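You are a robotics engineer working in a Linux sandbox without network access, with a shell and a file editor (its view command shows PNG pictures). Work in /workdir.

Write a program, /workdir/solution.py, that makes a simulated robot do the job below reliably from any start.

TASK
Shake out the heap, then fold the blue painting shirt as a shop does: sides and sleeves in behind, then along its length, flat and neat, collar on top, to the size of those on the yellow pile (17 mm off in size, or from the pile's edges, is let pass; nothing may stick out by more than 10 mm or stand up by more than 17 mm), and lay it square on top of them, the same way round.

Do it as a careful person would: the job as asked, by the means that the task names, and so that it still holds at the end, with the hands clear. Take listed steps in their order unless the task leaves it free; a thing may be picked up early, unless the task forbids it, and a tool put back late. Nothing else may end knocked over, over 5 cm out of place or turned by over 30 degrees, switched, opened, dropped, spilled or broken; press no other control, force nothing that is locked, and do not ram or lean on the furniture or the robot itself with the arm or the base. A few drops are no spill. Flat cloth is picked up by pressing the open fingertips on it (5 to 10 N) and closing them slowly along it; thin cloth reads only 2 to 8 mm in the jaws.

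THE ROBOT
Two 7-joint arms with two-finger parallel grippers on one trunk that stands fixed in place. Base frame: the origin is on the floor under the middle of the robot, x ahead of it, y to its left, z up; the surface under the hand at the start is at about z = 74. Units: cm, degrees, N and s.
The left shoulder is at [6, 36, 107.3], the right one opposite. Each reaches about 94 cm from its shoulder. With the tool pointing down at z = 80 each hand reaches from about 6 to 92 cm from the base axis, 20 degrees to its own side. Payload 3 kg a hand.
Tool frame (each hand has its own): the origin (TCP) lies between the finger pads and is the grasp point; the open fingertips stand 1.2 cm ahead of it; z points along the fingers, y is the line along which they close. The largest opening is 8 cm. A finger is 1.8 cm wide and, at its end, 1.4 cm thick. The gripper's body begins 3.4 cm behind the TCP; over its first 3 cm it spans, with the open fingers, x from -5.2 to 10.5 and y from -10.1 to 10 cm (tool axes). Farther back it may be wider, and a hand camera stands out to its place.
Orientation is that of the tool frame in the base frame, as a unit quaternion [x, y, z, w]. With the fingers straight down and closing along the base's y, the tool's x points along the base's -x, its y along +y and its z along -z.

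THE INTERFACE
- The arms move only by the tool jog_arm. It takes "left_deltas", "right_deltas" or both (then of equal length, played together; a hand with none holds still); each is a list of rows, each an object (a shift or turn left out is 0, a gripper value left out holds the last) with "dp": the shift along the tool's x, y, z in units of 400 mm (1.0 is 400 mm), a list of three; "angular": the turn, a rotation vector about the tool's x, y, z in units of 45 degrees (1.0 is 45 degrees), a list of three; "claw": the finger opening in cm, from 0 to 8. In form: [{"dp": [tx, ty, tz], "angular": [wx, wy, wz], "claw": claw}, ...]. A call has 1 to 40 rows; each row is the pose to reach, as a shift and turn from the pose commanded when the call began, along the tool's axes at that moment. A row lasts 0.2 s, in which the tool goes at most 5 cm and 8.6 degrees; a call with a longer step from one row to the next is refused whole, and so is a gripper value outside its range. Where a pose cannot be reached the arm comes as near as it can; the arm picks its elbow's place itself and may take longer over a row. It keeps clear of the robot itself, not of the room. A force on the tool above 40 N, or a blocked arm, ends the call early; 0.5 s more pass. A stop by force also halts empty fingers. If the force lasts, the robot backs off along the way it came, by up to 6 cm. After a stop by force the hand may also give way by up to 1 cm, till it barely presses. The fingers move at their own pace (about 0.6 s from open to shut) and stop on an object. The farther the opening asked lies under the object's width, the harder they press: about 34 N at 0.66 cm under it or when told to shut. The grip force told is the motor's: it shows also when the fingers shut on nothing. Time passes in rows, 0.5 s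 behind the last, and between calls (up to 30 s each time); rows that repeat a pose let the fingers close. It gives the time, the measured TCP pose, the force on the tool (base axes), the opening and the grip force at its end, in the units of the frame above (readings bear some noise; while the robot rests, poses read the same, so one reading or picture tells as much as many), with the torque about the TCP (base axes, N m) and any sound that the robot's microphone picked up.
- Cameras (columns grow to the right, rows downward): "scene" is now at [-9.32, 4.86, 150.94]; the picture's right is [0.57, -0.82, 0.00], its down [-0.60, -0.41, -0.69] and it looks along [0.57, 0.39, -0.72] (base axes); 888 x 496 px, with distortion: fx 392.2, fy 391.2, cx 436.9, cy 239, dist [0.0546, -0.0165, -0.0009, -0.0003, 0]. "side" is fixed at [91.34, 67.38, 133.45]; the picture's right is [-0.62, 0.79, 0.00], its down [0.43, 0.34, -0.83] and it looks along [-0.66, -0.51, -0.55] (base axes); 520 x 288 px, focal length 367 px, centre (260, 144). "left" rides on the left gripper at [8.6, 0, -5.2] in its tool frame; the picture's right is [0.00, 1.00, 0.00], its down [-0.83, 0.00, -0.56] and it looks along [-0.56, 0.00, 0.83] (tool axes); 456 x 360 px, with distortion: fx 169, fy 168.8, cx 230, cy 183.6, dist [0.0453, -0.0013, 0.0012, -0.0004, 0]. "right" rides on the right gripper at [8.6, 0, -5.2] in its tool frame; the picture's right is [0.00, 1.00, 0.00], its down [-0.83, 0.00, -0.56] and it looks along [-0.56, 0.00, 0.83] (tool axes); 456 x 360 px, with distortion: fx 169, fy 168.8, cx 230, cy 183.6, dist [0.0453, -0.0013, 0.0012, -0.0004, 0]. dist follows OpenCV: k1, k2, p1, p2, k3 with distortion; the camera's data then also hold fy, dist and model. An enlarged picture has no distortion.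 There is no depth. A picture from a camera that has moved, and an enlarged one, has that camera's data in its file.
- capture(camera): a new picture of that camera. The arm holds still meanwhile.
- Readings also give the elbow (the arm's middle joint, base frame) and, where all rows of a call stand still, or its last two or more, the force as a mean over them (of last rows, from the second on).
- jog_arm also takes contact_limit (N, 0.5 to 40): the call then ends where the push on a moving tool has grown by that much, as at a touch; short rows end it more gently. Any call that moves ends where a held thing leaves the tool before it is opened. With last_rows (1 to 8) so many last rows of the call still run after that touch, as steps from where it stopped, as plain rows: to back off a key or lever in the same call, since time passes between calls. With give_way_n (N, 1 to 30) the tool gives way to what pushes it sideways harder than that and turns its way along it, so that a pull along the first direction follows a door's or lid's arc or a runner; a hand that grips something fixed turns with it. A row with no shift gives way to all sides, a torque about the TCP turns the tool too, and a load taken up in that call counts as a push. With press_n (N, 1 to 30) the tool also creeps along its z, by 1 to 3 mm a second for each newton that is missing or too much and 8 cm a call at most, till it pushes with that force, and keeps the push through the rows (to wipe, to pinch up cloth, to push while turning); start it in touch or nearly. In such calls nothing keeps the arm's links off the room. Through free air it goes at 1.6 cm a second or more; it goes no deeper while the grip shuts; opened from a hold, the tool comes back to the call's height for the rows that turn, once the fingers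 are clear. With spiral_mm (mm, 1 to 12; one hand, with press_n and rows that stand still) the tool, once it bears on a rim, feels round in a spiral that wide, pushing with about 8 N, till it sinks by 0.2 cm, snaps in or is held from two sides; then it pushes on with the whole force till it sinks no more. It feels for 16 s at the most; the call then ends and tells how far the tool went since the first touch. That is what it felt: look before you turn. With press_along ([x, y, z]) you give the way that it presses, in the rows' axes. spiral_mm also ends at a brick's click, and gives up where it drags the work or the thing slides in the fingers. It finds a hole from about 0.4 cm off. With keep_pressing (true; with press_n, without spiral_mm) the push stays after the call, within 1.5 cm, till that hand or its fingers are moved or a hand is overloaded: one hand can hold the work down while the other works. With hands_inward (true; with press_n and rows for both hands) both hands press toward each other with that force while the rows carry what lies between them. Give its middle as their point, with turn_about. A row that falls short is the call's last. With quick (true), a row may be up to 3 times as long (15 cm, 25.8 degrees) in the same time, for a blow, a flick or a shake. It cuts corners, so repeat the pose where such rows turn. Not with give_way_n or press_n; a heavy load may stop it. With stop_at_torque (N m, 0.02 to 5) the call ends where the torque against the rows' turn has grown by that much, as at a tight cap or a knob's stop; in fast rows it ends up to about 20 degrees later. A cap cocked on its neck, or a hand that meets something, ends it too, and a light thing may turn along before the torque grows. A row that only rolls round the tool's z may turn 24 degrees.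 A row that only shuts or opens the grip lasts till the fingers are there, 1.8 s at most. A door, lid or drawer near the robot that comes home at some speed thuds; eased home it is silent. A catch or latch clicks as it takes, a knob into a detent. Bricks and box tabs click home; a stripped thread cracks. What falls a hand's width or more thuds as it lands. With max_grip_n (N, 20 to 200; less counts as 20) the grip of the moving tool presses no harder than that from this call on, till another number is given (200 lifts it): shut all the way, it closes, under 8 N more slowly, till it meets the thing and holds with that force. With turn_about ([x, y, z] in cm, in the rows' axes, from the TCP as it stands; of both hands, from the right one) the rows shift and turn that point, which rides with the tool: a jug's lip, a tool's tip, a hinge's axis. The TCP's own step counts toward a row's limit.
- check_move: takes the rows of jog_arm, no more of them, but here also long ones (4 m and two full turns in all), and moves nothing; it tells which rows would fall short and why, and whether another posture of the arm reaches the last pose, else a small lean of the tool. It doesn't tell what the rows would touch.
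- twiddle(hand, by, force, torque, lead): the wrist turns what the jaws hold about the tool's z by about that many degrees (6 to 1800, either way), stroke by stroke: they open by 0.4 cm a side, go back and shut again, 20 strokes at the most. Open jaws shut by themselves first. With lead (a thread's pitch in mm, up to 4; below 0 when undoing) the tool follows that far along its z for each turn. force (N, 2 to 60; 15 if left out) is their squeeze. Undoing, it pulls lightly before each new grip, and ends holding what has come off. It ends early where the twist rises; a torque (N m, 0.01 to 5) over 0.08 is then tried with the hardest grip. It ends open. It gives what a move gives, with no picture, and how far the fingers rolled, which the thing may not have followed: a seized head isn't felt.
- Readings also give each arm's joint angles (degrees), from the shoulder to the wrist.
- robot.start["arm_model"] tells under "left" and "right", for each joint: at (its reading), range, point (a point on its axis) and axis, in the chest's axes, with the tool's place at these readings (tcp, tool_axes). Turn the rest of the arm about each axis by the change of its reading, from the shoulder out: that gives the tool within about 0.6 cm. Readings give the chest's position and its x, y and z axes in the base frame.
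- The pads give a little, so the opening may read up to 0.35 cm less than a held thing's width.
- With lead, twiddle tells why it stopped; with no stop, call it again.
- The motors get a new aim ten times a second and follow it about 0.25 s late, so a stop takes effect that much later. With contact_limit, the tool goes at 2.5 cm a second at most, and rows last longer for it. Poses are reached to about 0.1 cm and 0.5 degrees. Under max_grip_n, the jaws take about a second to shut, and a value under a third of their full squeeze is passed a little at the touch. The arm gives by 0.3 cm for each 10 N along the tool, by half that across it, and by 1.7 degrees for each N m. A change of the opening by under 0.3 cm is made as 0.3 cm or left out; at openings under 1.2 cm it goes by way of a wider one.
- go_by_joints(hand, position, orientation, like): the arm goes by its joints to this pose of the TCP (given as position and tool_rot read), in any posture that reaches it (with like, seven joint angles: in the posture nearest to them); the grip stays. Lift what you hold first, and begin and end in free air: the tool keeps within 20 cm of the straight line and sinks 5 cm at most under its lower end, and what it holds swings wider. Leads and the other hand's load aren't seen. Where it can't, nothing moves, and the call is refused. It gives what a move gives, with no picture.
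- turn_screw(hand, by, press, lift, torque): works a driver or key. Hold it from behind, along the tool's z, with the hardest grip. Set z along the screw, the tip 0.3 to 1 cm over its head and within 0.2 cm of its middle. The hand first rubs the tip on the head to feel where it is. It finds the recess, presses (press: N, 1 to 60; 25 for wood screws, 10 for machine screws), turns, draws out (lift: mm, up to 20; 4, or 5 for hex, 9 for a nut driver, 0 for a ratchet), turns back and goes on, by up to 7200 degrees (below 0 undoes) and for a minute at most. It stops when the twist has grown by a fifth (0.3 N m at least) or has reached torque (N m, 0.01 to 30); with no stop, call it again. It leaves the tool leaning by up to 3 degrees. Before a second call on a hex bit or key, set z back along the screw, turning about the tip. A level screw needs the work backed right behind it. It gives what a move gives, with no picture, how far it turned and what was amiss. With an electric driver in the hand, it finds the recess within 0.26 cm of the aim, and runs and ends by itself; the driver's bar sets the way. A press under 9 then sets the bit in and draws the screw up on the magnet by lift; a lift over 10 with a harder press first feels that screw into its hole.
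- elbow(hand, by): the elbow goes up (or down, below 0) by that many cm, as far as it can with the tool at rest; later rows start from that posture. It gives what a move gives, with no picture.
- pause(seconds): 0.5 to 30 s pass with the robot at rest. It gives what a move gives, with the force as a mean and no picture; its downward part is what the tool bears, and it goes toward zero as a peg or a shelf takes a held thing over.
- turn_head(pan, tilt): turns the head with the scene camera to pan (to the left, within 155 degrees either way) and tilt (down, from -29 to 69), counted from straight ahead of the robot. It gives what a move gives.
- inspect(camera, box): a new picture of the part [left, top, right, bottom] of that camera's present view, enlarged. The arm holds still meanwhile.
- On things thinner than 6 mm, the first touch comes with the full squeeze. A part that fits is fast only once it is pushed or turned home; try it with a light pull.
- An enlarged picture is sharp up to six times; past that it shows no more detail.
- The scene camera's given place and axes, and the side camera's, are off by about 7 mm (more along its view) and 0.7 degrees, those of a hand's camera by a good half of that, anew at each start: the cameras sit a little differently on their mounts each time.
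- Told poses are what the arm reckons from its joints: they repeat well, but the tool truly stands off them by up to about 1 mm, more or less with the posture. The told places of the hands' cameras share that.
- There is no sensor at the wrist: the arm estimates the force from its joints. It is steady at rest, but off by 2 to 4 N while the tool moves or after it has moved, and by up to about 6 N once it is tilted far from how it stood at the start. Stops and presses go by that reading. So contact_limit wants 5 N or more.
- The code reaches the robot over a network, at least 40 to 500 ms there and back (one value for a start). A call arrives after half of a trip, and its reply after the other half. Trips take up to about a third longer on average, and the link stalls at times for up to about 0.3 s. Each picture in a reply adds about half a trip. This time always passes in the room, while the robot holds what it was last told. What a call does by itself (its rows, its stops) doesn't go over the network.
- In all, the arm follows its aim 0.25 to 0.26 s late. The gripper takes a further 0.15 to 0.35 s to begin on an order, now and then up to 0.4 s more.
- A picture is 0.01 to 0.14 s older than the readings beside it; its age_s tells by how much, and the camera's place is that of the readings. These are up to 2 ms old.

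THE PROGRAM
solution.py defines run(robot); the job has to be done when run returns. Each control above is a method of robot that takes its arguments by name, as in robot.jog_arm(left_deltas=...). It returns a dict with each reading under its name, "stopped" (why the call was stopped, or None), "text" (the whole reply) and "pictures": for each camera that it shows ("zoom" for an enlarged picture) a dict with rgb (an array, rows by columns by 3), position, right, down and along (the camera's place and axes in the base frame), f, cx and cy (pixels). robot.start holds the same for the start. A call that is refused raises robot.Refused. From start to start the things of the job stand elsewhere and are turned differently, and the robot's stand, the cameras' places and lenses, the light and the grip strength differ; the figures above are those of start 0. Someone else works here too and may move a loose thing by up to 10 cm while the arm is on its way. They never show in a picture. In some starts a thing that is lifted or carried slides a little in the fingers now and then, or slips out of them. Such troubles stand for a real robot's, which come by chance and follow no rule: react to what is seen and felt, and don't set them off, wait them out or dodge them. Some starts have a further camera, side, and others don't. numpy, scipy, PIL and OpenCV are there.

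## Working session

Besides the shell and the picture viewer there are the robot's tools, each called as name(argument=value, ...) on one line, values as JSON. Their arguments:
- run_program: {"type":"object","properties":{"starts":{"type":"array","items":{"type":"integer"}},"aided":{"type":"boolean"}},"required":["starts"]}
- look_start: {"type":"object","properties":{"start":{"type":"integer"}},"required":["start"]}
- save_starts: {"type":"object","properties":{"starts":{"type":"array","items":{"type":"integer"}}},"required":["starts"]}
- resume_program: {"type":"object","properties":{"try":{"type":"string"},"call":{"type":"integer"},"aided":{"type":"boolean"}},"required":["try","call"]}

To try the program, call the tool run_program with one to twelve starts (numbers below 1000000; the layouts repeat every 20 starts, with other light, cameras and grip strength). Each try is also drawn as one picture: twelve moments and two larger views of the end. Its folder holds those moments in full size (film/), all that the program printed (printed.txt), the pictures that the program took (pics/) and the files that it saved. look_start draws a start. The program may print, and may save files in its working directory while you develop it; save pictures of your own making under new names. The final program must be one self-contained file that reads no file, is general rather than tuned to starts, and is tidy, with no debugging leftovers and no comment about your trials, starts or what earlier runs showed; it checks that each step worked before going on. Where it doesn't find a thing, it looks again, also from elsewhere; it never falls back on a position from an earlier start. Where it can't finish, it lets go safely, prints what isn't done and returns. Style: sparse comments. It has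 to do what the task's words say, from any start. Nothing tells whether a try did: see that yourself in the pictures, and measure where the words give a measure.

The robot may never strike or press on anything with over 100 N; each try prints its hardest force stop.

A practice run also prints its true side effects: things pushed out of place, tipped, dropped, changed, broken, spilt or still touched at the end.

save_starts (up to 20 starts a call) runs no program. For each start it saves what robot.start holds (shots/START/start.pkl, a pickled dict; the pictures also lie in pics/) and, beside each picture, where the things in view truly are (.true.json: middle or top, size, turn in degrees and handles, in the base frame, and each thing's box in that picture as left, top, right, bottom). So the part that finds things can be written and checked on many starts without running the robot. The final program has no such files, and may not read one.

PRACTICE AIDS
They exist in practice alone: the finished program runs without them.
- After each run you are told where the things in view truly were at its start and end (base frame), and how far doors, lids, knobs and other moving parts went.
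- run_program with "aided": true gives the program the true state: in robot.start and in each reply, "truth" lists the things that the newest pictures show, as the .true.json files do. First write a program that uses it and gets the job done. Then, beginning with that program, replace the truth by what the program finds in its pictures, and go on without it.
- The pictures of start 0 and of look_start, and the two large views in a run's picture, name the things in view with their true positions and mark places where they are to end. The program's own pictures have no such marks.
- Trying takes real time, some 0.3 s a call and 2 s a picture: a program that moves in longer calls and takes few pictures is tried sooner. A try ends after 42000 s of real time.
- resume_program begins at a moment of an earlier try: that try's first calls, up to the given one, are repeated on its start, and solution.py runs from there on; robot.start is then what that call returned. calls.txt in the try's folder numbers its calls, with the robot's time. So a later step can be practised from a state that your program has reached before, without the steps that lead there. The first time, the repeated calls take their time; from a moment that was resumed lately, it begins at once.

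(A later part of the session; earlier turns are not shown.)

run_program(starts=[12,14,15,17], aided=true)

```text
start 12: the program ran to its end; ended at 190 s after 70 calls; force stops 0; side effects: none; picture: runs/025_start12/film.png
truly, at the start (base frame, cm): blue painting shirt middle [56.6, 37.7, 77.0], its own corners (two of the hem, then the upper outer ends) [[63.7, 38.5, 74.2], [58.2, 37.9, 74.1], [53.0, 47.9, 74.1], [62.6, 30.2, 74.1]], the middle of its top edge [48.0, 40.4, 74.4], 20% lying open; folded yellow painting shirt middle [51.5, 1.3, 77.1], turned -97.0 degrees; folded yellow painting shirt middle [52.5, 1.0, 75.0], turned -100.0 degrees; teal paint pan middle [60.5, -19.5, 74.7], turned -86.0 degrees; brown paint pan middle [67.0, -19.5, 74.7], turned -92.0 degrees; orange paint pan middle [54.0, -19.5, 74.7], turned -89.0 degrees; purple paint pan middle [73.5, -19.5, 74.7], turned -89.0 degrees; pink paint pan middle [60.5, -24.7, 74.7], turned -93.0 degrees; yellow paint pan middle [67.0, -24.7, 74.7], turned -90.0 degrees; beige paint pan middle [54.0, -24.7, 74.7], turned -87.0 degrees; green paint pan middle [73.5, -24.7, 74.7], turned -87.0 degrees; grey paint pan middle [60.5, -29.9, 74.7], turned -91.0 degrees; black paint pan middle [67.0, -29.9, 74.7], turned -88.0 degrees; blue paint pan middle [54.0, -29.9, 74.7], turned -94.0 degrees; red paint pan middle [73.5, -29.9, 74.7], turned -94.0 degrees
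truly, at the end (base frame, cm): blue painting shirt middle [51.5, 33.9, 75.0], its own corners (two of the hem, then the upper outer ends) [[40.9, 44.0, 74.2], [63.6, 51.6, 74.7], [70.0, 30.3, 75.6], [32.6, 28.7, 72.6]], the middle of its top edge [51.7, 18.8, 74.2], 66% lying open; grey paint pan middle [60.5, -29.9, 74.7], turned -91.0 degrees; pink paint pan middle [60.5, -24.7, 74.7], turned -93.0 degrees; blue paint pan middle [54.0, -29.9, 74.7], turned -94.0 degrees; beige paint pan middle [54.0, -24.7, 74.7], turned -87.0 degrees; black paint pan middle [67.0, -29.9, 74.7], turned -88.0 degrees; yellow paint pan middle [67.0, -24.7, 74.7], turned -90.0 degrees; teal paint pan middle [60.5, -19.5, 74.7], turned -86.0 degrees; orange paint pan middle [54.0, -19.5, 74.7], turned -89.0 degrees; folded yellow painting shirt middle [51.5, 1.3, 77.1], turned -97.0 degrees; brown paint pan middle [67.0, -19.5, 74.7], turned -92.0 degrees; red paint pan middle [73.5, -29.9, 74.7], turned -94.0 degrees; green paint pan middle [73.5, -24.7, 74.7], turned -87.0 degrees; folded yellow painting shirt middle [52.5, 1.0, 75.0], turned -100.0 degrees; purple paint pan middle [73.5, -19.5, 74.7], turned -89.0 degrees; keeper bar middle [54.0, -47.5, 75.3], turned -90.0 degrees
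5,22.4,75.5],[68.4,23.2,75.4],[63.6,51.6,74.7]] own_corners=[[40.9,44.0,74.2],[63.6,51.6,74.7],[70.0,30.3,75.6],[32.6,28.7,72.6]] neck=[51.7,18.8,74.2] top_z=78.3
   area 1004 collar 2.6 loose (np.float64(2.6), [7.9, 7.9], [52.0, 17.0], -93)
  #59 CHECK take_shoulders/descend: left hand would fall short: row 4 (row 4: the arm would meet the other arm; short by 8.4 cm and 6.0 degrees; another posture of the arm reaches the last pose)
  #60 CHECK take_shoulders/descend: left hand would fall short: row 5 (row 5: the arm would meet the other arm; short by 6.8 cm and 5.0 degrees; another posture of the arm reaches the last pose)
#62 t=176.9 r=3068 take_shoulders/descend | l [38.9,21.5,100.1] w4.00 F[1,-3,0] q[-5,-7,44] | r [63.2,20.8,83.1] w4.00 F[2,0,0] q[36,-55,64] stopped in row 22 (left hand): the arm was blocked (arm near the other arm); the commanded pose is now the measured one
Trying again, as a move was stopped: stopped in row 22 (left hand): the arm was blocked (arm near the other arm); the commanded pose is now the measured one.
#63 t=178.2 r=3071 recover/let_go | l [38.8,21.5,100.2] w8.00 F[1,-3,0] q[-5,-7,44] | r [63.1,20.9,84.2] w8.00 F[1,1,2] q[37,-55,64] 
Trying again, as the right hand fell short.
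#64 t=179.0 r=3073 recover/let_go | l [38.8,21.5,100.2] w8.00 F[1,-3,0] q[-5,-7,44] | r [63.1,20.9,84.2] w8.00 F[1,1,2] q[37,-55,64] 
Not done: the right hand fell short.
#65 t=179.8 r=3076 let_go | l [38.8,21.5,100.2] w8.00 F[1,-3,0] q[-5,-7,44] | r [63.1,20.9,84.2] w8.00 F[1,1,2] q[37,-55,64] 
#66 t=181.8 r=3083  | l [38.8,21.6,100.2] w8.00 F[0,-4,-1] q[-5,-7,44] | r [62.3,8.8,88.0] w8.00 F[0,-2,0] q[40,-55,54] 
front 34.599999999999966 err [ 0.30617741 -0.32301453] pile [51.28497806  1.42877814] -6.845764 22.952491427054618 19.118735188254135 78.13
#67 t=187.8 r=3104 stereo | l [59.2,-4.6,102.7] w8.00 F[-1,2,-2] q[1,8,83] | r [60.1,-28.2,100.0] w8.00 F[0,0,0] q[34,-4,51] 
  #68 inspect left stereo
     truth corners=[[37.3,47.9,75.2],[35.5,22.4,75.5],[68.4,23.2,75.4],[63.6,51.6,74.7]] own_corners=[[40.9,44.0,74.2],[63.6,51.6,74.7],[70.0,30.3,75.6],[32.6,28.7,72.6]] neck=[51.7,18.8,74.2] top_z=78.3
#69 t=190.1 r=3110 stereo | l [59.2,7.2,102.9] w8.00 F[0,-1,-2] q[-2,8,78] | r [60.0,-28.0,100.0] w8.00 F[-1,1,0] q[34,-4,52] 
  #70 inspect left stereo
     truth corners=[[37.3,47.9,75.2],[35.5,22.4,75.5],[68.4,23.2,75.4],[63.6,51.6,74.7]] own_corners=[[40.9,44.0,74.2],[63.6,51.6,74.7],[70.0,30.3,75.6],[32.6,28.7,72.6]] neck=[51.7,18.8,74.2] top_z=78.3

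start 14: the program ran to its end; ended at 312 s after 112 calls; force stops 0; side effects: none; picture: runs/025_start14/film.png
truly, at the start (base frame, cm): blue painting shirt middle [56.6, 37.8, 77.0], its own corners (two of the hem, then the upper outer ends) [[63.7, 38.6, 74.2], [58.2, 37.9, 74.1], [53.0, 47.9, 74.1], [62.6, 30.2, 74.1]], the middle of its top edge [48.0, 40.4, 74.4], 20% lying open; folded yellow painting shirt middle [62.4, 2.3, 77.1], turned -91.0 degrees; folded yellow painting shirt middle [63.4, 2.4, 75.0], turned -94.0 degrees; orange paint pan middle [54.0, -19.5, 74.7], turned -89.0 degrees
truly, at the end (base frame, cm): blue painting shirt middle [61.3, 2.3, 79.4], its own corners (two of the hem, then the upper outer ends) [[71.4, 10.3, 78.5], [66.1, -5.1, 78.9], [65.1, 0.8, 78.6], [67.6, -0.3, 79.2]], the middle of its top edge [73.3, 2.1, 78.3], 30% lying open; grey paint pan middle [60.5, -29.9, 74.7], turned -91.0 degrees; pink paint pan middle [60.5, -24.7, 74.7], turned -93.0 degrees; blue paint pan middle [54.0, -29.9, 74.7], turned -94.0 degrees; beige paint pan middle [54.0, -24.7, 74.7], turned -87.0 degrees; black paint pan middle [67.0, -29.9, 74.7], turned -88.0 degrees; yellow paint pan middle [67.0, -24.7, 74.7], turned -90.0 degrees; teal paint pan middle [60.5, -19.5, 74.7], turned -86.0 degrees; orange paint pan middle [54.0, -19.5, 74.7], turned -89.0 degrees; brown paint pan middle [67.0, -19.5, 74.7], turned -92.0 degrees; folded yellow painting shirt middle [62.4, 2.3, 77.1], turned -91.0 degrees; red paint pan middle [73.5, -29.9, 74.7], turned -94.0 degrees; green paint pan middle [73.5, -24.7, 74.7], turned -87.0 degrees; folded yellow painting shirt middle [63.4, 2.4, 75.0], turned -94.0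 degrees; purple paint pan middle [73.5, -19.5, 74.7], turned -89.0 degrees; keeper bar middle [54.0, -47.5, 75.3], turned -90.0 degrees
w7.98 F[0,-2,-2] q[-21,2,51] 
#100 t=281.7 r=5218 square_up/pat | l [68.0,-3.2,84.2] w3.03 F[1,0,-1] q[37,-36,58] | r [59.9,-28.1,100.0] w7.98 F[-2,0,-2] q[-21,2,51] 
#101 t=283.5 r=5229 square_up/see_result/see_result/look | l [67.7,2.7,102.4] w7.99 F[1,1,-1] q[42,-21,97] | r [60.0,-28.0,100.0] w7.98 F[-2,-2,-2] q[-21,2,52] 
  #102 inspect left square_up/see_result/see_result/look
     truth corners=[[50.8,-5.9,79.1],[70.2,-8.5,78.2],[72.1,12.0,78.7],[51.9,10.9,79.8]] own_corners=[[71.4,10.2,78.5],[66.1,-5.6,78.9],[65.2,0.5,78.5],[67.6,-0.3,79.0]] neck=[73.2,2.0,78.3] top_z=81.4
   beyond [0.4 0.9 0.1 1.3]
#103 t=290.3 r=5303 square_up/nudge | l [67.8,15.1,85.1] w2.99 F[0,0,-2] q[53,-49,55] | r [60.0,-28.0,100.0] w7.98 F[-1,-2,-3] q[-21,2,52] 
#104 t=295.8 r=5373 square_up/nudge | l [65.5,-10.5,85.3] w2.99 F[1,0,0] q[48,-47,67] | r [60.0,-28.0,100.0] w7.98 F[0,0,-1] q[-21,2,52] 
#105 t=304.5 r=5559 square_up/pat | l [60.1,-2.9,84.0] w2.99 F[1,-1,0] q[40,-37,49] | r [60.0,-28.0,100.0] w7.98 F[0,0,0] q[-21,2,52] 
#106 t=306.6 r=5614 square_up/pat | l [68.0,-3.1,84.1] w2.99 F[2,0,-1] q[37,-36,58] | r [60.0,-28.0,100.0] w7.98 F[-1,1,1] q[-21,2,52] 
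#107 t=308.6 r=5624 square_up/see_result/see_result/look | l [67.9,2.8,102.4] w8.00 F[2,0,0] q[42,-21,99] | r [60.0,-28.0,100.0] w7.98 F[-2,0,1] q[-21,2,52] 
  #108 inspect left square_up/see_result/see_result/look
     truth corners=[[50.8,-5.7,79.0],[70.1,-8.4,78.2],[72.1,12.1,78.7],[52.0,11.2,79.7]] own_corners=[[71.4,10.3,78.5],[66.1,-5.1,78.9],[65.1,0.8,78.6],[67.6,-0.3,79.2]] neck=[73.3,2.1,78.3] top_z=81.4
   beyond [0.4 0.9 0.1 1.1]
The folded shirt lies on the pile.
front 34.39999999999996 err [0.16204654 0.00431872] pile [62.22388458  2.35027042] -1.6108398 23.07189566785911 19.344703026255857 78.02
#109 t=310.5 r=5630 stereo | l [69.0,-0.7,102.5] w8.00 F[2,1,1] q[38,-24,109] | r [60.0,-27.9,99.9] w7.98 F[-2,0,1] q[-21,2,51] 
  #110 inspect left stereo
     truth corners=[[50.8,-5.7,79.0],[70.1,-8.4,78.2],[72.1,12.1,78.7],[52.0,11.2,79.7]] own_corners=[[71.4,10.3,78.5],[66.1,-5.1,78.9],[65.1,0.8,78.6],[67.6,-0.3,79.2]] neck=[73.3,2.1,78.3] top_z=81.4
#111 t=312.0 r=5636 stereo | l [70.2,8.2,102.9] w8.00 F[1,-1,-1] q[48,-26,94] | r [60.1,-28.0,100.0] w7.98 F[-2,-1,-1] q[-21,2,52] 
  #112 inspect left stereo
     truth corners=[[50.8,-5.7,79.0],[70.1,-8.4,78.2],[72.1,12.1,78.7],[52.0,11.2,79.7]] own_corners=[[71.4,10.3,78.5],[66.1,-5.1,78.9],[65.1,0.8,78.6],[67.6,-0.3,79.2]] neck=[73.3,2.1,78.3] top_z=81.4

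start 15: the program ran to its end; ended at 347 s after 108 calls; force stops 0; side effects: none; picture: runs/025_start15/film.png
truly, at the start (base frame, cm): blue painting shirt middle [56.6, 37.7, 77.0], its own corners (two of the hem, then the upper outer ends) [[63.7, 38.5, 74.2], [58.2, 37.9, 74.1], [53.0, 47.9, 74.1], [62.6, 30.2, 74.1]], the middle of its top edge [48.0, 40.4, 74.4], 20% lying open; folded yellow painting shirt middle [63.7, 7.3, 77.1], turned -77.0 degrees; folded yellow painting shirt middle [64.7, 8.5, 75.0], turned -79.0 degrees; orange paint pan middle [54.0, -19.5, 74.7], turned -89.0 degrees; teal paint pan middle [60.5, -19.5, 74.7], turned -86.0 degrees; beige paint pan middle [54.0, -24.7, 74.7], turned -87.0 degrees; brown paint pan middle [67.0, -19.5, 74.7], turned -92.0 degrees; pink paint pan middle [60.5, -24.7, 74.7], turned -93.0 degrees
truly, at the end (base frame, cm): blue painting shirt middle [48.4, 46.6, 74.7], its own corners (two of the hem, then the upper outer ends) [[39.8, 73.2, 76.2], [57.6, 52.3, 75.8], [39.8, 21.9, 75.3], [69.1, 54.8, 74.4]], the middle of its top edge [56.2, 32.4, 74.2], 62% lying open; folded yellow painting shirt middle [63.7, 7.3, 77.1], turned -77.0 degrees; folded yellow painting shirt middle [64.7, 8.5, 75.0], turned -79.0 degrees; top rail middle [45.0, 95.0, 74.6], turned -90.0 degrees; picture ledge middle [60.5, 87.2, 74.8], turned 0.0 degrees; orange paint pan middle [54.0, -19.5, 74.7], turned -89.0 degrees; teal paint pan middle [60.5, -19.5, 74.7], turned -86.0 degrees; beige paint pan middle [54.0, -24.7, 74.7], turned -87.0 degrees; brown paint pan middle [67.0, -19.5, 74.7], turned -92.0 degrees; pink paint pan middle [60.5, -24.7, 74.7], turned -93.0 degrees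; blue paint pan middle [54.0, -29.9, 74.7], turned -94.0 degrees; purple paint pan middle [73.5, -19.5, 74.7], turned -89.0 degrees; yellow paint pan middle [67.0, -24.7, 74.7], turned -90.0 degrees; grey paint pan middle [60.5, -29.9, 74.7], turned -91.0 degrees
,0,9] q[-16,24,26] | r [60.1,-27.8,100.1] w8.01 F[1,1,0] q[-4,0,52] 
#92 t=294.9 r=5985 shake_out/trail | l [57.7,72.1,130.8] w0.33 F[-1,0,-1] q[-47,20,108] | r [60.1,-27.7,100.1] w8.01 F[0,1,-2] q[-4,0,52] 
#93 t=299.0 r=6078 shake_out/trail/shake | l [57.8,72.1,130.8] w0.33 F[0,0,0] q[-47,21,108] | r [60.1,-27.7,100.1] w8.01 F[-1,2,1] q[-4,0,52] 
#94 t=303.8 r=6184 shake_out/trail | l [41.9,23.1,77.2] w0.33 F[1,-1,0] q[-18,22,32] | r [60.1,-27.7,100.2] w8.01 F[0,2,0] q[-4,0,52] 
#95 t=306.8 r=6241 shake_out/trail/release | l [42.0,23.0,85.3] w4.03 F[0,-1,0] q[-23,10,42] | r [60.1,-27.7,100.2] w8.01 F[0,3,0] q[-4,0,52] 
#96 t=310.3 r=6251 see_shirt/look | l [66.3,42.1,114.3] w8.01 F[1,-1,-1] q[-36,11,102] | r [60.0,-28.1,100.0] w8.01 F[2,1,0] q[-5,0,51] 
  #97 inspect left see_shirt/look
     truth corners=[[32.7,36.9,73.2],[44.8,20.2,74.9],[58.5,60.7,74.9],[54.7,66.5,74.5]] own_corners=[[55.7,66.6,75.0],[60.6,48.7,75.0],[43.9,21.3,75.9],[49.7,58.3,74.1]] neck=[33.4,42.4,74.1] top_z=78.9
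   area 682 collar None loose None
#99 t=317.4 r=6300 shake_out/spread/descend | l [55.2,65.2,76.2] w3.52 F[-1,0,2] q[-26,35,30] | r [42.1,21.7,76.3] w3.50 F[-1,1,1] q[20,-25,41] 
#100 t=325.7 r=6578 shake_out/spread/pinch | l [55.4,65.5,75.6] w0.51 F[0,-3,8] q[-25,35,30] | r [42.1,21.6,75.4] w0.33 F[1,4,11] q[20,-25,39] 
#101 t=331.9 r=6724 shake_out/spread | l [64.2,66.2,117.7] w0.42 F[0,-1,1] q[-42,15,85] | r [56.0,20.8,117.6] w0.29 F[-1,2,0] q[-2,2,76] 
#102 t=334.1 r=6769 shake_out/spread/pull_taut | l [64.9,70.2,117.8] w0.42 F[1,-2,0] q[-41,18,89] | r [56.0,20.9,117.6] w0.31 F[0,4,0] q[-2,2,76] 
#103 t=337.0 r=6827 shake_out/spread/shake | l [64.9,70.1,117.7] w0.42 F[0,-1,1] q[-43,20,89] | r [56.1,20.9,117.6] w0.29 F[-1,4,-2] q[-3,3,76] 
  #104 snap scene
#105 t=342.1 r=6948 shake_out/spread | l [40.2,72.1,77.3] w0.42 F[0,-1,0] q[-31,42,24] | r [39.9,22.8,77.5] w0.29 F[2,1,0] q[-3,2,19] 
#106 t=344.9 r=7004 shake_out/spread/release | l [40.2,72.2,85.3] w4.00 F[0,0,0] q[-45,28,32] | r [39.9,22.8,85.4] w3.98 F[1,0,1] q[-3,2,26] 
Not done: the shirt could not be laid out in time.
#107 t=346.2 r=7008 let_go | l [40.3,72.2,86.0] w8.01 F[0,-1,0] q[-46,27,32] | r [39.9,22.8,86.0] w7.99 F[-1,0,1] q[-3,2,27] 
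#108 t=347.4 r=7013  | l [40.3,72.2,96.0] w8.01 F[0,0,0] q[-58,1,44] | r [44.9,10.1,88.0] w7.99 F[-1,4,0] q[-1,5,22] 
front 34.599999999999966 err [-0.28797961  0.17422221] pile [63.52617105  7.31625866] 13.175964 22.804141672432664 19.075276542309343 78.00999999999999

start 17: the program ran to its end; ended at 343 s after 142 calls; force stops 12, the hardest at 49 N; side effects: none; picture: runs/025_start17/film.png
truly, at the start (base frame, cm): blue painting shirt middle [56.6, 37.8, 77.0], its own corners (two of the hem, then the upper outer ends) [[63.7, 38.6, 74.2], [58.2, 37.9, 74.1], [53.0, 47.9, 74.1], [62.6, 30.2, 74.1]], the middle of its top edge [48.0, 40.4, 74.4], 20% lying open; folded yellow painting shirt middle [62.8, 8.9, 77.1], turned -67.0 degrees; folded yellow painting shirt middle [63.6, 9.6, 75.0], turned -70.0 degrees; orange paint pan middle [54.0, -19.5, 74.7], turned -89.0 degrees; teal paint pan middle [60.5, -19.5, 74.7], turned -86.0 degrees; beige paint pan middle [54.0, -24.7, 74.7], turned -87.0 degrees; brown paint pan middle [67.0, -19.5, 74.7], turned -92.0 degrees; pink paint pan middle [60.5, -24.7, 74.7], turned -93.0 degrees
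truly, at the end (base frame, cm): blue painting shirt middle [51.3, 38.3, 74.5], its own corners (two of the hem, then the upper outer ends) [[33.6, 57.4, 74.2], [33.8, 26.9, 67.4], [55.6, 17.1, 75.1], [62.4, 54.5, 75.8]], the middle of its top edge [61.1, 35.7, 76.2], 72% lying open; folded yellow painting shirt middle [65.3, 10.8, 77.1], turned -65.0 degrees; folded yellow painting shirt middle [64.8, 11.0, 75.0], turned -67.0 degrees; teal paint pan middle [60.5, -19.5, 74.7], turned -86.0 degrees; orange paint pan middle [54.0, -19.5, 74.7], turned -89.0 degrees; brown paint pan middle [67.0, -19.5, 74.7], turned -92.0 degrees; purple paint pan middle [73.5, -19.5, 74.7], turned -89.0 degrees; pink paint pan middle [60.5, -24.7, 74.7], turned -93.0 degrees; beige paint pan middle [54.0, -24.7, 74.7], turned -87.0 degrees; yellow paint pan middle [67.0, -24.7, 74.7], turned -90.0 degrees; green paint pan middle [73.5, -24.7, 74.7], turned -87.0 degrees; grey paint pan middle [60.5, -29.9, 74.7], turned -91.0 degrees; blue paint pan middle [54.0, -29.9, 74.7], turned -94.0 degrees; black paint pan middle [67.0, -29.9, 74.7], turned -88.0 degrees; red paint pan middle [73.5, -29.9, 74.7], turned -94.0 degrees; picture ledge middle [60.5, 87.2, 74.8], turned 0.0 degrees
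l [66.4,42.1,114.3] w7.95 F[-1,1,1] q[-8,1,102] | r [60.0,-28.0,100.0] w8.00 F[0,0,0] q[5,0,51] 
  #132 inspect left see_shirt/look
     truth corners=[[33.6,25.4,72.7],[64.4,23.3,74.3],[64.2,55.1,74.4],[33.6,57.4,74.2]] own_corners=[[33.6,57.4,74.2],[33.8,26.9,67.4],[55.6,17.0,75.1],[62.4,54.5,75.8]] neck=[61.1,35.7,76.2] top_z=78.5
   area 1031 collar None loose None
#134 t=327.0 r=3833 shake_out/spread/descend | l [36.5,56.1,81.9] w3.45 F[1,1,-1] q[-22,2,38] | r [57.8,19.6,78.8] w3.48 F[2,0,1] q[11,-13,54] stopped in row 17 (right hand): the force on the tool passed its limit at 40 N (the readings are from after the stop); the commanded pose is now the measured one
Trying again, as a move was stopped: stopped in row 17 (right hand): the force on the tool passed its limit at 40 N (the readings are from after the stop); the commanded pose is now the measured one.
#135 t=328.7 r=3877 recover/let_go | l [36.4,56.0,86.2] w7.97 F[0,0,0] q[-23,-2,45] | r [57.5,19.4,85.8] w7.95 F[0,-1,0] q[12,-12,58] 
#136 t=332.6 r=3896 see_shirt/look | l [66.5,41.9,114.3] w7.97 F[-1,1,1] q[-8,1,102] | r [60.2,-27.9,99.9] w7.95 F[0,0,1] q[4,0,51] 
  #137 inspect left see_shirt/look
     truth corners=[[33.6,25.4,72.7],[64.4,23.3,74.3],[64.2,55.1,74.4],[33.6,57.4,74.2]] own_corners=[[33.6,57.4,74.2],[33.8,26.9,67.4],[55.6,17.1,75.1],[62.4,54.5,75.8]] neck=[61.1,35.7,76.2] top_z=78.5
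   area 1031 collar None loose None
#139 t=338.1 r=3952 shake_out/spread/descend | l [36.6,56.2,78.5] w3.48 F[0,0,0] q[-19,7,33] | r [58.7,20.1,78.7] w3.48 F[4,1,4] q[11,-14,56] stopped in row 18 (right hand): the force on the tool passed its limit at 49 N (the readings are from after the stop); the commanded pose is now the measured one
Trying again, as a move was stopped: stopped in row 18 (right hand): the force on the tool passed its limit at 49 N (the readings are from after the stop); the commanded pose is now the measured one.
#140 t=340.4 r=3981 recover/let_go | l [36.6,56.2,86.1] w8.00 F[-2,0,1] q[-23,-2,45] | r [58.6,19.8,85.9] w8.00 F[-1,0,0] q[12,-13,60] 
Not done: the shirt could not be laid out in time.
#141 t=341.3 r=3987 let_go | l [36.6,56.2,86.1] w8.00 F[-2,0,1] q[-23,-2,45] | r [58.6,19.8,86.0] w8.00 F[-1,0,0] q[12,-13,60] 
#142 t=342.6 r=3993  | l [36.6,56.2,96.0] w8.00 F[-1,0,1] q[-22,-7,62] | r [58.8,7.8,88.0] w8.00 F[-1,0,-1] q[12,-11,49] 
front 34.79999999999996 err [-0.26325593 -0.18506121] pile [62.70047768  8.83389096] 22.311752 22.640228118752916 19.396730713560594 78.03
```

```bash
cd /workdir/src; python3 seq.py 'inspect.*(see_shirt)' 025_start12 025_start14 025_start15; cp ../dev/v.jpg ../dev/v1.jpg; python3 seq.py 'inspect.*(see_shirt)' 025_start17;  cut -c1-250 ../runs/025_start17/printed.txt | grep -v truth | head -120
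```

```text
#1 t=1.2 r=4 turn_head | l [37.7,54.3,107.0] w8.00 F[0,0,0] q[1,0,62] | r [48.4,2.9,106.9] w8.00 F[0,0,0] q[5,0,62] 
#2 t=6.1 r=18 survey/look | l [47.9,44.5,112.9] w8.00 F[-1,-1,2] q[-18,-10,52] | r [58.1,-23.2,101.4] w8.00 F[-1,0,1] q[-8,1,53] 
#3 t=7.8 r=24 survey/look | l [50.6,42.0,114.2] w8.00 F[-1,-1,2] q[-24,-14,49] | r [60.1,-28.0,100.0] w8.00 F[0,0,0] q[-10,1,52] 
  #4 inspect left survey/look
#5 t=12.8 r=41 survey/look | l [59.9,42.1,114.3] w8.00 F[-2,-1,2] q[-13,0,83] | r [60.0,-28.0,100.0] w8.00 F[0,1,1] q[-10,1,51] 
#6 t=14.9 r=48 survey/look | l [63.4,42.0,114.2] w8.00 F[-1,0,1] q[-15,2,99] | r [59.9,-28.0,100.0] w8.00 F[0,0,1] q[-10,1,51] 
  #7 inspect left survey/look
  #8 capture left survey/see_pile/search
#9 t=19.4 r=64 survey/see_pile/look | l [68.5,11.0,102.3] w8.00 F[-1,1,1] q[-4,8,92] | r [60.0,-28.0,100.0] w8.00 F[-1,-1,2] q[-10,1,51] 
  #10 inspect left survey/see_pile/look
#11 t=22.1 r=74 survey/see_pile/feel_height | l [62.4,8.8,85.0] w3.00 F[0,0,3] q[-4,4,39] | r [60.0,-28.0,99.9] w8.00 F[0,-1,2] q[-10,1,51] 
#12 t=27.3 r=92 survey/see_pile/feel_height | l [62.6,8.8,79.2] w3.00 F[0,0,3] q[-4,4,34] | r [60.0,-28.0,99.9] w8.00 F[-1,-1,2] q[-10,1,51] stopped in row 23 (left hand): the force on the tool changed by as much as was asked; the commanded pose now 
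#13 t=31.6 r=110 see_shirt/look | l [66.7,41.8,114.4] w8.00 F[-2,0,1] q[-15,3,103] | r [60.0,-28.0,100.0] w8.00 F[0,0,0] q[-10,1,52] 
  #14 inspect left see_shirt/look
   area 298 collar None loose (np.float64(13.9), [3.9, 7.1], [48.0, 38.0], -172)
#16 t=35.3 r=145 shake_out/trail/descend | l [64.7,31.2,77.2] w3.50 F[0,0,2] q[-12,15,29] | r [60.0,-28.0,100.1] w8.00 F[-1,-1,0] q[-10,1,52] 
#17 t=42.6 r=452 shake_out/trail/pinch | l [64.5,31.4,76.0] w0.30 F[-2,-1,9] q[-11,16,27] | r [60.0,-28.0,100.1] w8.00 F[0,0,0] q[-10,1,52] 
#18 t=46.8 r=583 shake_out/trail | l [57.7,71.9,131.1] w0.30 F[-1,-2,0] q[-32,13,106] | r [60.0,-28.0,100.1] w8.00 F[0,0,0] q[-10,1,52] 
#19 t=51.6 r=706 shake_out/trail/shake | l [57.6,72.0,131.0] w0.30 F[-1,-1,2] q[-33,13,106] | r [60.0,-28.0,100.0] w8.00 F[-1,0,0] q[-10,1,52] 
#20 t=57.2 r=865 shake_out/trail | l [42.1,23.7,77.3] w0.30 F[0,1,0] q[-6,14,31] | r [60.0,-28.0,100.0] w8.00 F[0,-1,0] q[-10,1,52] 
#21 t=59.3 r=911 shake_out/trail/release | l [42.0,23.7,85.3] w4.00 F[0,0,0] q[-8,8,42] | r [60.0,-28.0,100.0] w8.00 F[0,-1,0] q[-10,1,52] 
#22 t=62.5 r=930 see_shirt/look | l [66.5,42.0,114.3] w8.00 F[0,2,1] q[-18,4,102] | r [60.0,-28.0,99.9] w8.00 F[-1,-1,0] q[-10,1,51] 
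  #23 inspect left see_shirt/look
   area 565 collar None loose (np.float64(13.9), [6.4, 8.2], [50.0, 63.0], -250)
#25 t=69.5 r=987 shake_out/spread/descend | l [60.0,62.0,76.2] w3.48 F[1,1,1] q[-14,18,29] | r [40.8,24.6,76.0] w3.48 F[0,-1,3] q[17,-20,42] 
#26 t=78.0 r=1276 shake_out/spread/pinch | l [60.4,62.3,75.5] w0.38 F[-3,-2,9] q[-13,18,29] | r [40.7,24.4,75.5] w0.45 F[0,1,10] q[17,-21,41] 
#27 t=83.6 r=1433 shake_out/spread | l [63.7,63.0,117.8] w0.38 F[-1,-1,0] q[-30,8,82] | r [56.4,20.9,117.7] w0.45 F[-2,0,1] q[-2,2,78] 
#28 t=87.2 r=1519 shake_out/spread/pull_taut | l [64.8,69.0,117.7] w0.40 F[-2,-6,1] q[-34,14,86] | r [56.3,21.2,117.8] w0.45 F[0,2,-1] q[-2,2,78] stopped in row 14 (left hand): the force on the tool changed by as much as was asked; the commanded pose
#29 t=89.5 r=1579 shake_out/spread/shake | l [64.8,69.0,117.8] w0.40 F[-1,-4,2] q[-31,12,86] | r [56.3,21.1,118.0] w0.45 F[0,5,-1] q[0,1,78] 
  #30 snap scene
#31 t=94.7 r=1704 shake_out/spread | l [40.2,70.6,77.3] w0.38 F[0,-5,2] q[-23,33,20] | r [40.2,22.9,77.4] w0.47 F[0,3,2] q[-2,2,19] 
#32 t=96.9 r=1762 shake_out/spread/release | l [40.2,70.6,85.3] w3.98 F[-2,0,1] q[-35,18,28] | r [40.1,22.8,85.2] w3.98 F[0,0,0] q[-3,1,26] 
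#33 t=101.2 r=1781 see_shirt/look | l [66.3,42.3,114.5] w7.97 F[-1,-2,0] q[-25,7,102] | r [60.0,-27.8,99.9] w7.97 F[0,-2,0] q[-17,2,52] 
  #34 inspect left see_shirt/look
  #35 capture left see_shirt/search
#36 t=104.8 r=1792 see_shirt/look | l [55.5,52.6,114.3] w7.97 F[-2,-1,0] q[-29,-3,94] | r [60.0,-28.3,100.1] w7.97 F[0,0,0] q[-18,2,51] 
  #37 inspect left see_shirt/look
   area 830 collar 1.0 loose (np.float64(1.0), [8.1, 8.2], [55.0, 35.0], -56)
#39 t=112.0 r=1845 take_shoulders/descend | l [60.8,46.0,76.2] w3.98 F[-1,0,1] q[-13,19,33] | r [41.9,32.0,76.4] w3.98 F[0,0,0] q[-1,-2,44] 
#40 t=119.6 r=2057 take_shoulders/pinch | l [60.8,46.1,75.5] w0.42 F[-3,-1,9] q[-12,19,32] | r [41.9,32.2,75.6] w0.40 F[-1,0,9] q[-1,-2,43] 
#41 t=122.8 r=2152 take_shoulders | l [57.6,48.3,121.9] w0.40 F[-1,0,-1] q[-19,6,86] | r [54.1,25.0,122.1] w0.38 F[-1,0,-1] q[11,-2,68] 
#42 t=124.9 r=2198 take_shoulders/shake | l [57.6,48.4,121.9] w0.40 F[-1,0,1] q[-19,6,86] | r [54.2,25.0,122.2] w0.38 F[0,0,1] q[12,-3,68] 
  #43 capture scene take_shoulders
#45 t=130.4 r=2342 lay_crosswise | l [61.0,25.4,77.3] w0.38 F[-2,1,0] q[-8,11,37] | r [37.4,25.2,77.6] w0.38 F[-1,0,1] q[-7,0,20] 
  #46 snap scene
#47 t=132.4 r=2415 lay_crosswise/release | l [61.0,25.5,85.3] w3.98 F[-1,1,1] q[-9,7,45] | r [37.3,25.2,85.8] w3.98 F[-1,0,0] q[-8,-1,28] 
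#48 t=137.9 r=2448 see_shirt/look | l [65.5,39.2,111.0] w7.97 F[0,-1,2] q[-30,8,94] | r [57.1,-21.0,97.8] w7.97 F[0,1,1] q[-15,3,45] 
#49 t=140.1 r=2457 see_shirt/look | l [66.4,42.0,114.4] w7.97 F[-2,0,2] q[-36,11,103] | r [60.0,-27.9,99.9] w7.97 F[0,-1,0] q[-18,2,52] 
  #50 inspect left see_shirt/look
   area 961 collar 1.9 loose (np.float64(1.9), [8.0, 8.1], [50.0, 20.0], -95)
  #51 CHECK take_shoulders/descend: left hand would fall short: row 5 (row 5: the arm would meet the other arm; short by 6.6 cm and 5.0 degrees; another posture of the arm reaches the last pose)
#53 t=145.8 r=2481 take_shoulders/descend | l [42.7,27.4,102.7] w3.98 F[-1,2,0] q[-22,-14,54] | r [60.9,15.8,86.3] w3.98 F[0,0,0] q[6,-15,40] 
#54 t=147.3 r=2487 take_shoulders/descend | l [42.0,27.0,102.5] w3.98 F[-1,0,0] q[-21,-14,53] | r [61.0,18.1,85.6] w3.98 F[0,0,1] q[24,-34,46] 
Trying again, as the left hand fell short.
#55 t=148.7 r=2491 recover/let_go | l [42.0,27.0,102.5] w7.97 F[0,1,0] q[-21,-14,53] | r [61.0,18.1,85.9] w7.97 F[0,0,-1] q[24,-34,46] 
#56 t=153.9 r=2504 see_shirt/look | l [65.3,41.2,113.6] w7.97 F[-2,-1,2] q[-39,11,99] | r [60.0,-26.3,99.5] w7.97 F[0,1,0] q[9,-1,50] 
#57 t=154.8 r=2507 see_shirt/look | l [66.4,42.0,114.3] w7.97 F[1,0,2] q[-38,12,103] | r [60.0,-28.0,100.0] w7.97 F[-1,1,-2] q[8,0,51] 
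  #58 inspect left see_shirt/look
   area 965 collar 2.4 loose (np.float64(2.4), [7.9, 8.0], [50.0, 20.0], -95)
  #59 CHECK take_shoulders/descend: left hand would fall short: row 5, 6, 7 (row 5: the arm would meet the other arm; short by 19.2 cm and 0.0 degrees; another posture of the arm reaches the last pose) right hand would fall short: row 5 (row 5: the a
#61 t=160.6 r=2530 take_shoulders/descend | l [41.2,26.7,102.1] w3.98 F[0,-2,2] q[-21,-16,52] | r [61.0,17.9,85.4] w3.98 F[-1,-2,0] q[27,-37,47] 
#62 t=162.3 r=2535 take_shoulders/descend | l [37.3,24.3,96.2] w3.98 F[-1,0,1] q[-18,-18,39] | r [61.0,24.9,81.0] w3.98 F[-1,-1,0] q[27,-41,52] 
Trying again, as the left hand fell short.
#63 t=163.8 r=2540 recover/let_go | l [37.3,24.4,96.2] w7.97 F[-2,-1,1] q[-18,-19,39] | r [61.0,25.0,86.0] w7.97 F[0,0,-1] q[31,-42,56] 
#64 t=168.9 r=2553 see_shirt/look | l [61.4,38.8,111.2] w7.97 F[-1,1,1] q[-37,5,87] | r [60.0,-21.2,97.8] w7.97 F[0,0,0] q[18,-3,46] 
#65 t=170.4 r=2557 see_shirt/look | l [66.5,42.0,114.2] w7.97 F[-1,0,0] q[-39,12,103] | r [60.1,-28.0,100.0] w7.97 F[0,0,0] q[14,-2,52] 
  #66 inspect left see_shirt/look
   area 963 collar 2.5 loose (np.float64(2.5), [8.0, 8.1], [50.0, 20.0], -94)
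  #67 CHECK take_shoulders/descend: left hand would fall short: row 5, 6, 7 (row 5: the arm would meet the other arm; short by 16.8 cm and 0.0 degrees; another posture of the arm reaches the last pose) right hand would fall short: row 5 (row 5: the a
#69 t=176.8 r=2583 take_shoulders/descend | l [42.4,27.4,102.8] w3.98 F[1,0,0] q[-24,-15,54] | r [61.0,15.6,86.4] w3.98 F[-2,0,-1] q[30,-39,46] 
#70 t=180.3 r=2609 take_shoulders/descend | l [37.5,24.2,76.2] w3.98 F[0,0,3] q[-20,-24,-11] | r [61.1,25.0,76.3] w3.98 F[1,0,-1] q[29,-44,52] 
#71 t=188.6 r=2797 take_shoulders/pinch | l [37.6,24.2,75.7] w0.45 F[-1,1,9] q[-20,-24,-11] | r [61.5,25.3,75.5] w0.40 F[-1,1,9] q[29,-43,53] 
#72 t=193.4 r=2920 take_shoulders | l [57.7,48.3,122.0] w0.45 F[1,-1,0] q[7,8,87] | r [54.0,24.7,121.9] w0.38 F[-1,0,0] q[30,-14,68] 
#73 t=195.4 r=2973 take_shoulders/shake | l [57.7,48.2,121.9] w0.45 F[-1,0,0] q[6,8,87] | r [54.0,24.6,122.0] w0.38 F[-1,0,0] q[31,-15,68] 
  #74 capture scene take_shoulders
#75 t=202.0 r=3119 lay_flat | l [64.0,49.3,77.2] w0.45 F[0,1,1] q[5,15,35] | r [62.7,25.5,78.4] w0.38 F[0,1,0] q[24,-20,39] 
  #76 snap scene
#77 t=204.8 r=3173 lay_flat/release | l [64.1,49.2,82.2] w4.05 F[-2,-1,2] q[5,14,40] | r [62.8,25.4,83.7] w3.98 F[0,0,0] q[25,-19,42] 
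#78 t=209.1 r=3187 fold_first_side/draw_on_table/see_shirt/look | l [66.5,38.0,114.3] w8.00 F[-1,0,0] q[-2,0,102] | r [59.8,-28.1,100.0] w7.97 F[0,1,0] q[19,-1,51] 
  #79 inspect left fold_first_side/draw_on_table/see_shirt/look
   area 1034 collar None loose None
Trying again, as the shirt does not lie flat.
#80 t=210.5 r=3194 recover/let_go | l [66.5,38.0,114.3] w8.00 F[-1,0,0] q[-2,0,102] | r [59.8,-28.0,100.0] w7.97 F[0,1,0] q[19,-2,52] 
#81 t=212.4 r=3201 see_shirt/look | l [66.4,41.9,114.4] w8.00 F[-1,1,0] q[-4,0,102] | r [60.0,-28.1,99.9] w7.97 F[0,0,2] q[19,-2,51] 
  #82 inspect left see_shirt/look
   area 1033 collar None loose None
#84 t=217.3 r=3229 shake_out/spread/descend | l [36.5,56.2,80.0] w3.50 F[1,0,-3] q[-17,4,35] | r [57.1,18.6,78.8] w3.48 F[3,1,5] q[18,-20,52] stopped in row 17 (right hand): the force on the tool passed its limit at 40 N (the readings are from after 
Trying again, as a move was stopped: stopped in row 17 (right hand): the force on the tool passed its limit at 40 N (the readings are from after the stop); the commanded pose is now the measured one.
#85 t=219.7 r=3243 recover/let_go | l [36.5,56.3,86.2] w8.00 F[-2,0,1] q[-19,-1,45] | r [56.8,18.5,85.9] w8.00 F[0,-1,-1] q[20,-19,57] 
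#86 t=223.5 r=3255 see_shirt/look | l [66.3,42.0,114.2] w8.00 F[-1,1,2] q[-5,0,102] | r [60.2,-28.1,99.8] w8.00 F[0,-1,0] q[16,-2,51] 
  #87 inspect left see_shirt/look
   area 1034 collar None loose None
#89 t=228.3 r=3284 shake_out/spread/descend | l [36.6,56.3,83.3] w3.48 F[3,1,-2] q[-19,1,42] | r [57.0,18.4,78.9] w3.45 F[1,1,5] q[17,-19,52] stopped in row 17 (right hand): the force on the tool passed its limit at 40 N (the readings are from after 
Trying again, as a move was stopped: stopped in row 17 (right hand): the force on the tool passed its limit at 40 N (the readings are from after the stop); the commanded pose is now the measured one.
#90 t=230.7 r=3305 recover/let_go | l [36.5,56.1,86.2] w8.00 F[-3,0,0] q[-20,-1,46] | r [56.6,18.3,85.8] w8.00 F[0,0,1] q[18,-18,56] 
#91 t=234.6 r=3315 see_shirt/look | l [66.4,42.0,114.4] w8.00 F[-2,1,3] q[-6,0,102] | r [60.0,-27.9,100.1] w8.00 F[0,-1,1] q[15,-2,52] 
  #92 inspect left see_shirt/look
   area 1033 collar None loose None
#94 t=239.7 r=3343 shake_out/spread/descend | l [36.6,56.1,79.3] w3.55 F[1,2,-2] q[-18,5,34] | r [56.9,18.7,78.8] w3.50 F[0,-1,6] q[16,-18,52] stopped in row 17 (right hand): the force on the tool passed its limit at 40 N (the readings are from after
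Trying again, as a move was stopped: stopped in row 17 (right hand): the force on the tool passed its limit at 40 N (the readings are from after the stop); the commanded pose is now the measured one.
#95 t=242.1 r=3358 recover/let_go | l [36.6,55.9,86.2] w8.00 F[-1,2,1] q[-20,-2,45] | r [56.8,18.5,85.7] w8.00 F[-1,-1,0] q[17,-17,57] 
#96 t=245.9 r=3369 see_shirt/look | l [66.3,42.2,114.4] w8.00 F[0,0,0] q[-6,0,102] | r [60.1,-27.9,99.8] w8.00 F[-2,-2,1] q[13,-1,51] 
  #97 inspect left see_shirt/look
   area 1033 collar None loose None
#99 t=250.8 r=3393 shake_out/spread/descend | l [36.6,56.1,83.8] w3.50 F[3,3,-2] q[-20,0,41] | r [57.5,19.2,79.0] w3.55 F[-1,0,12] q[17,-19,54] stopped in row 17 (right hand): the force on the tool passed its limit at 40 N (the readings are from afte
Trying again, as a move was stopped: stopped in row 17 (right hand): the force on the tool passed its limit at 40 N (the readings are from after the stop); the commanded pose is now the measured one.
#100 t=253.2 r=3416 recover/let_go | l [36.5,55.9,86.2] w8.00 F[-1,0,0] q[-21,-2,45] | r [57.2,18.8,85.8] w7.95 F[-1,-1,-2] q[18,-17,58] 
#101 t=257.0 r=3429 see_shirt/look | l [66.5,42.1,114.2] w8.00 F[-1,2,0] q[-7,1,102] | r [60.0,-27.9,100.0] w7.95 F[0,0,0] q[13,-1,51] 
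  #102 inspect left see_shirt/look
   area 1032 collar None loose None
#104 t=262.2 r=3452 shake_out/spread/descend | l [36.5,56.1,80.2] w3.50 F[2,0,-2] q[-19,6,37] | r [56.8,18.8,78.8] w3.45 F[1,0,2] q[15,-16,51] stopped in row 17 (right hand): the force on the tool passed its limit at 40 N (the readings are from after
Trying again, as a move was stopped: stopped in row 17 (right hand): the force on the tool passed its limit at 40 N (the readings are from after the stop); the commanded pose is now the measured one.
#105 t=264.6 r=3476 recover/let_go | l [36.3,56.1,86.1] w8.00 F[-1,1,1] q[-21,0,47] | r [56.6,18.6,85.6] w8.00 F[-1,0,-1] q[16,-15,56] 
#106 t=268.5 r=3487 see_shirt/look | l [66.2,42.2,114.5] w8.00 F[-1,0,0] q[-7,1,102] | r [60.1,-27.8,100.0] w8.00 F[-1,-1,0] q[11,-1,51] 
  #107 inspect left see_shirt/look
   area 1034 collar None loose None
#109 t=273.7 r=3518 shake_out/spread/descend | l [36.6,56.0,79.1] w3.45 F[-1,0,0] q[-19,6,34] | r [57.0,19.0,78.8] w3.48 F[2,0,4] q[14,-16,53] stopped in row 17 (right hand): the force on the tool passed its limit at 40 N (the readings are from after
Trying again, as a move was stopped: stopped in row 17 (right hand): the force on the tool passed its limit at 40 N (the readings are from after the stop); the commanded pose is now the measured one.
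#110 t=276.0 r=3547 recover/let_go | l [36.6,55.8,86.1] w8.00 F[0,0,2] q[-21,-2,46] | r [56.9,18.7,85.8] w8.00 F[-1,0,-1] q[15,-15,57] 
#111 t=279.3 r=3563 see_shirt/look | l [66.4,41.9,114.3] w8.00 F[-2,1,1] q[-8,1,102] | r [60.0,-28.1,99.9] w8.00 F[0,0,1] q[10,-1,51] 
```

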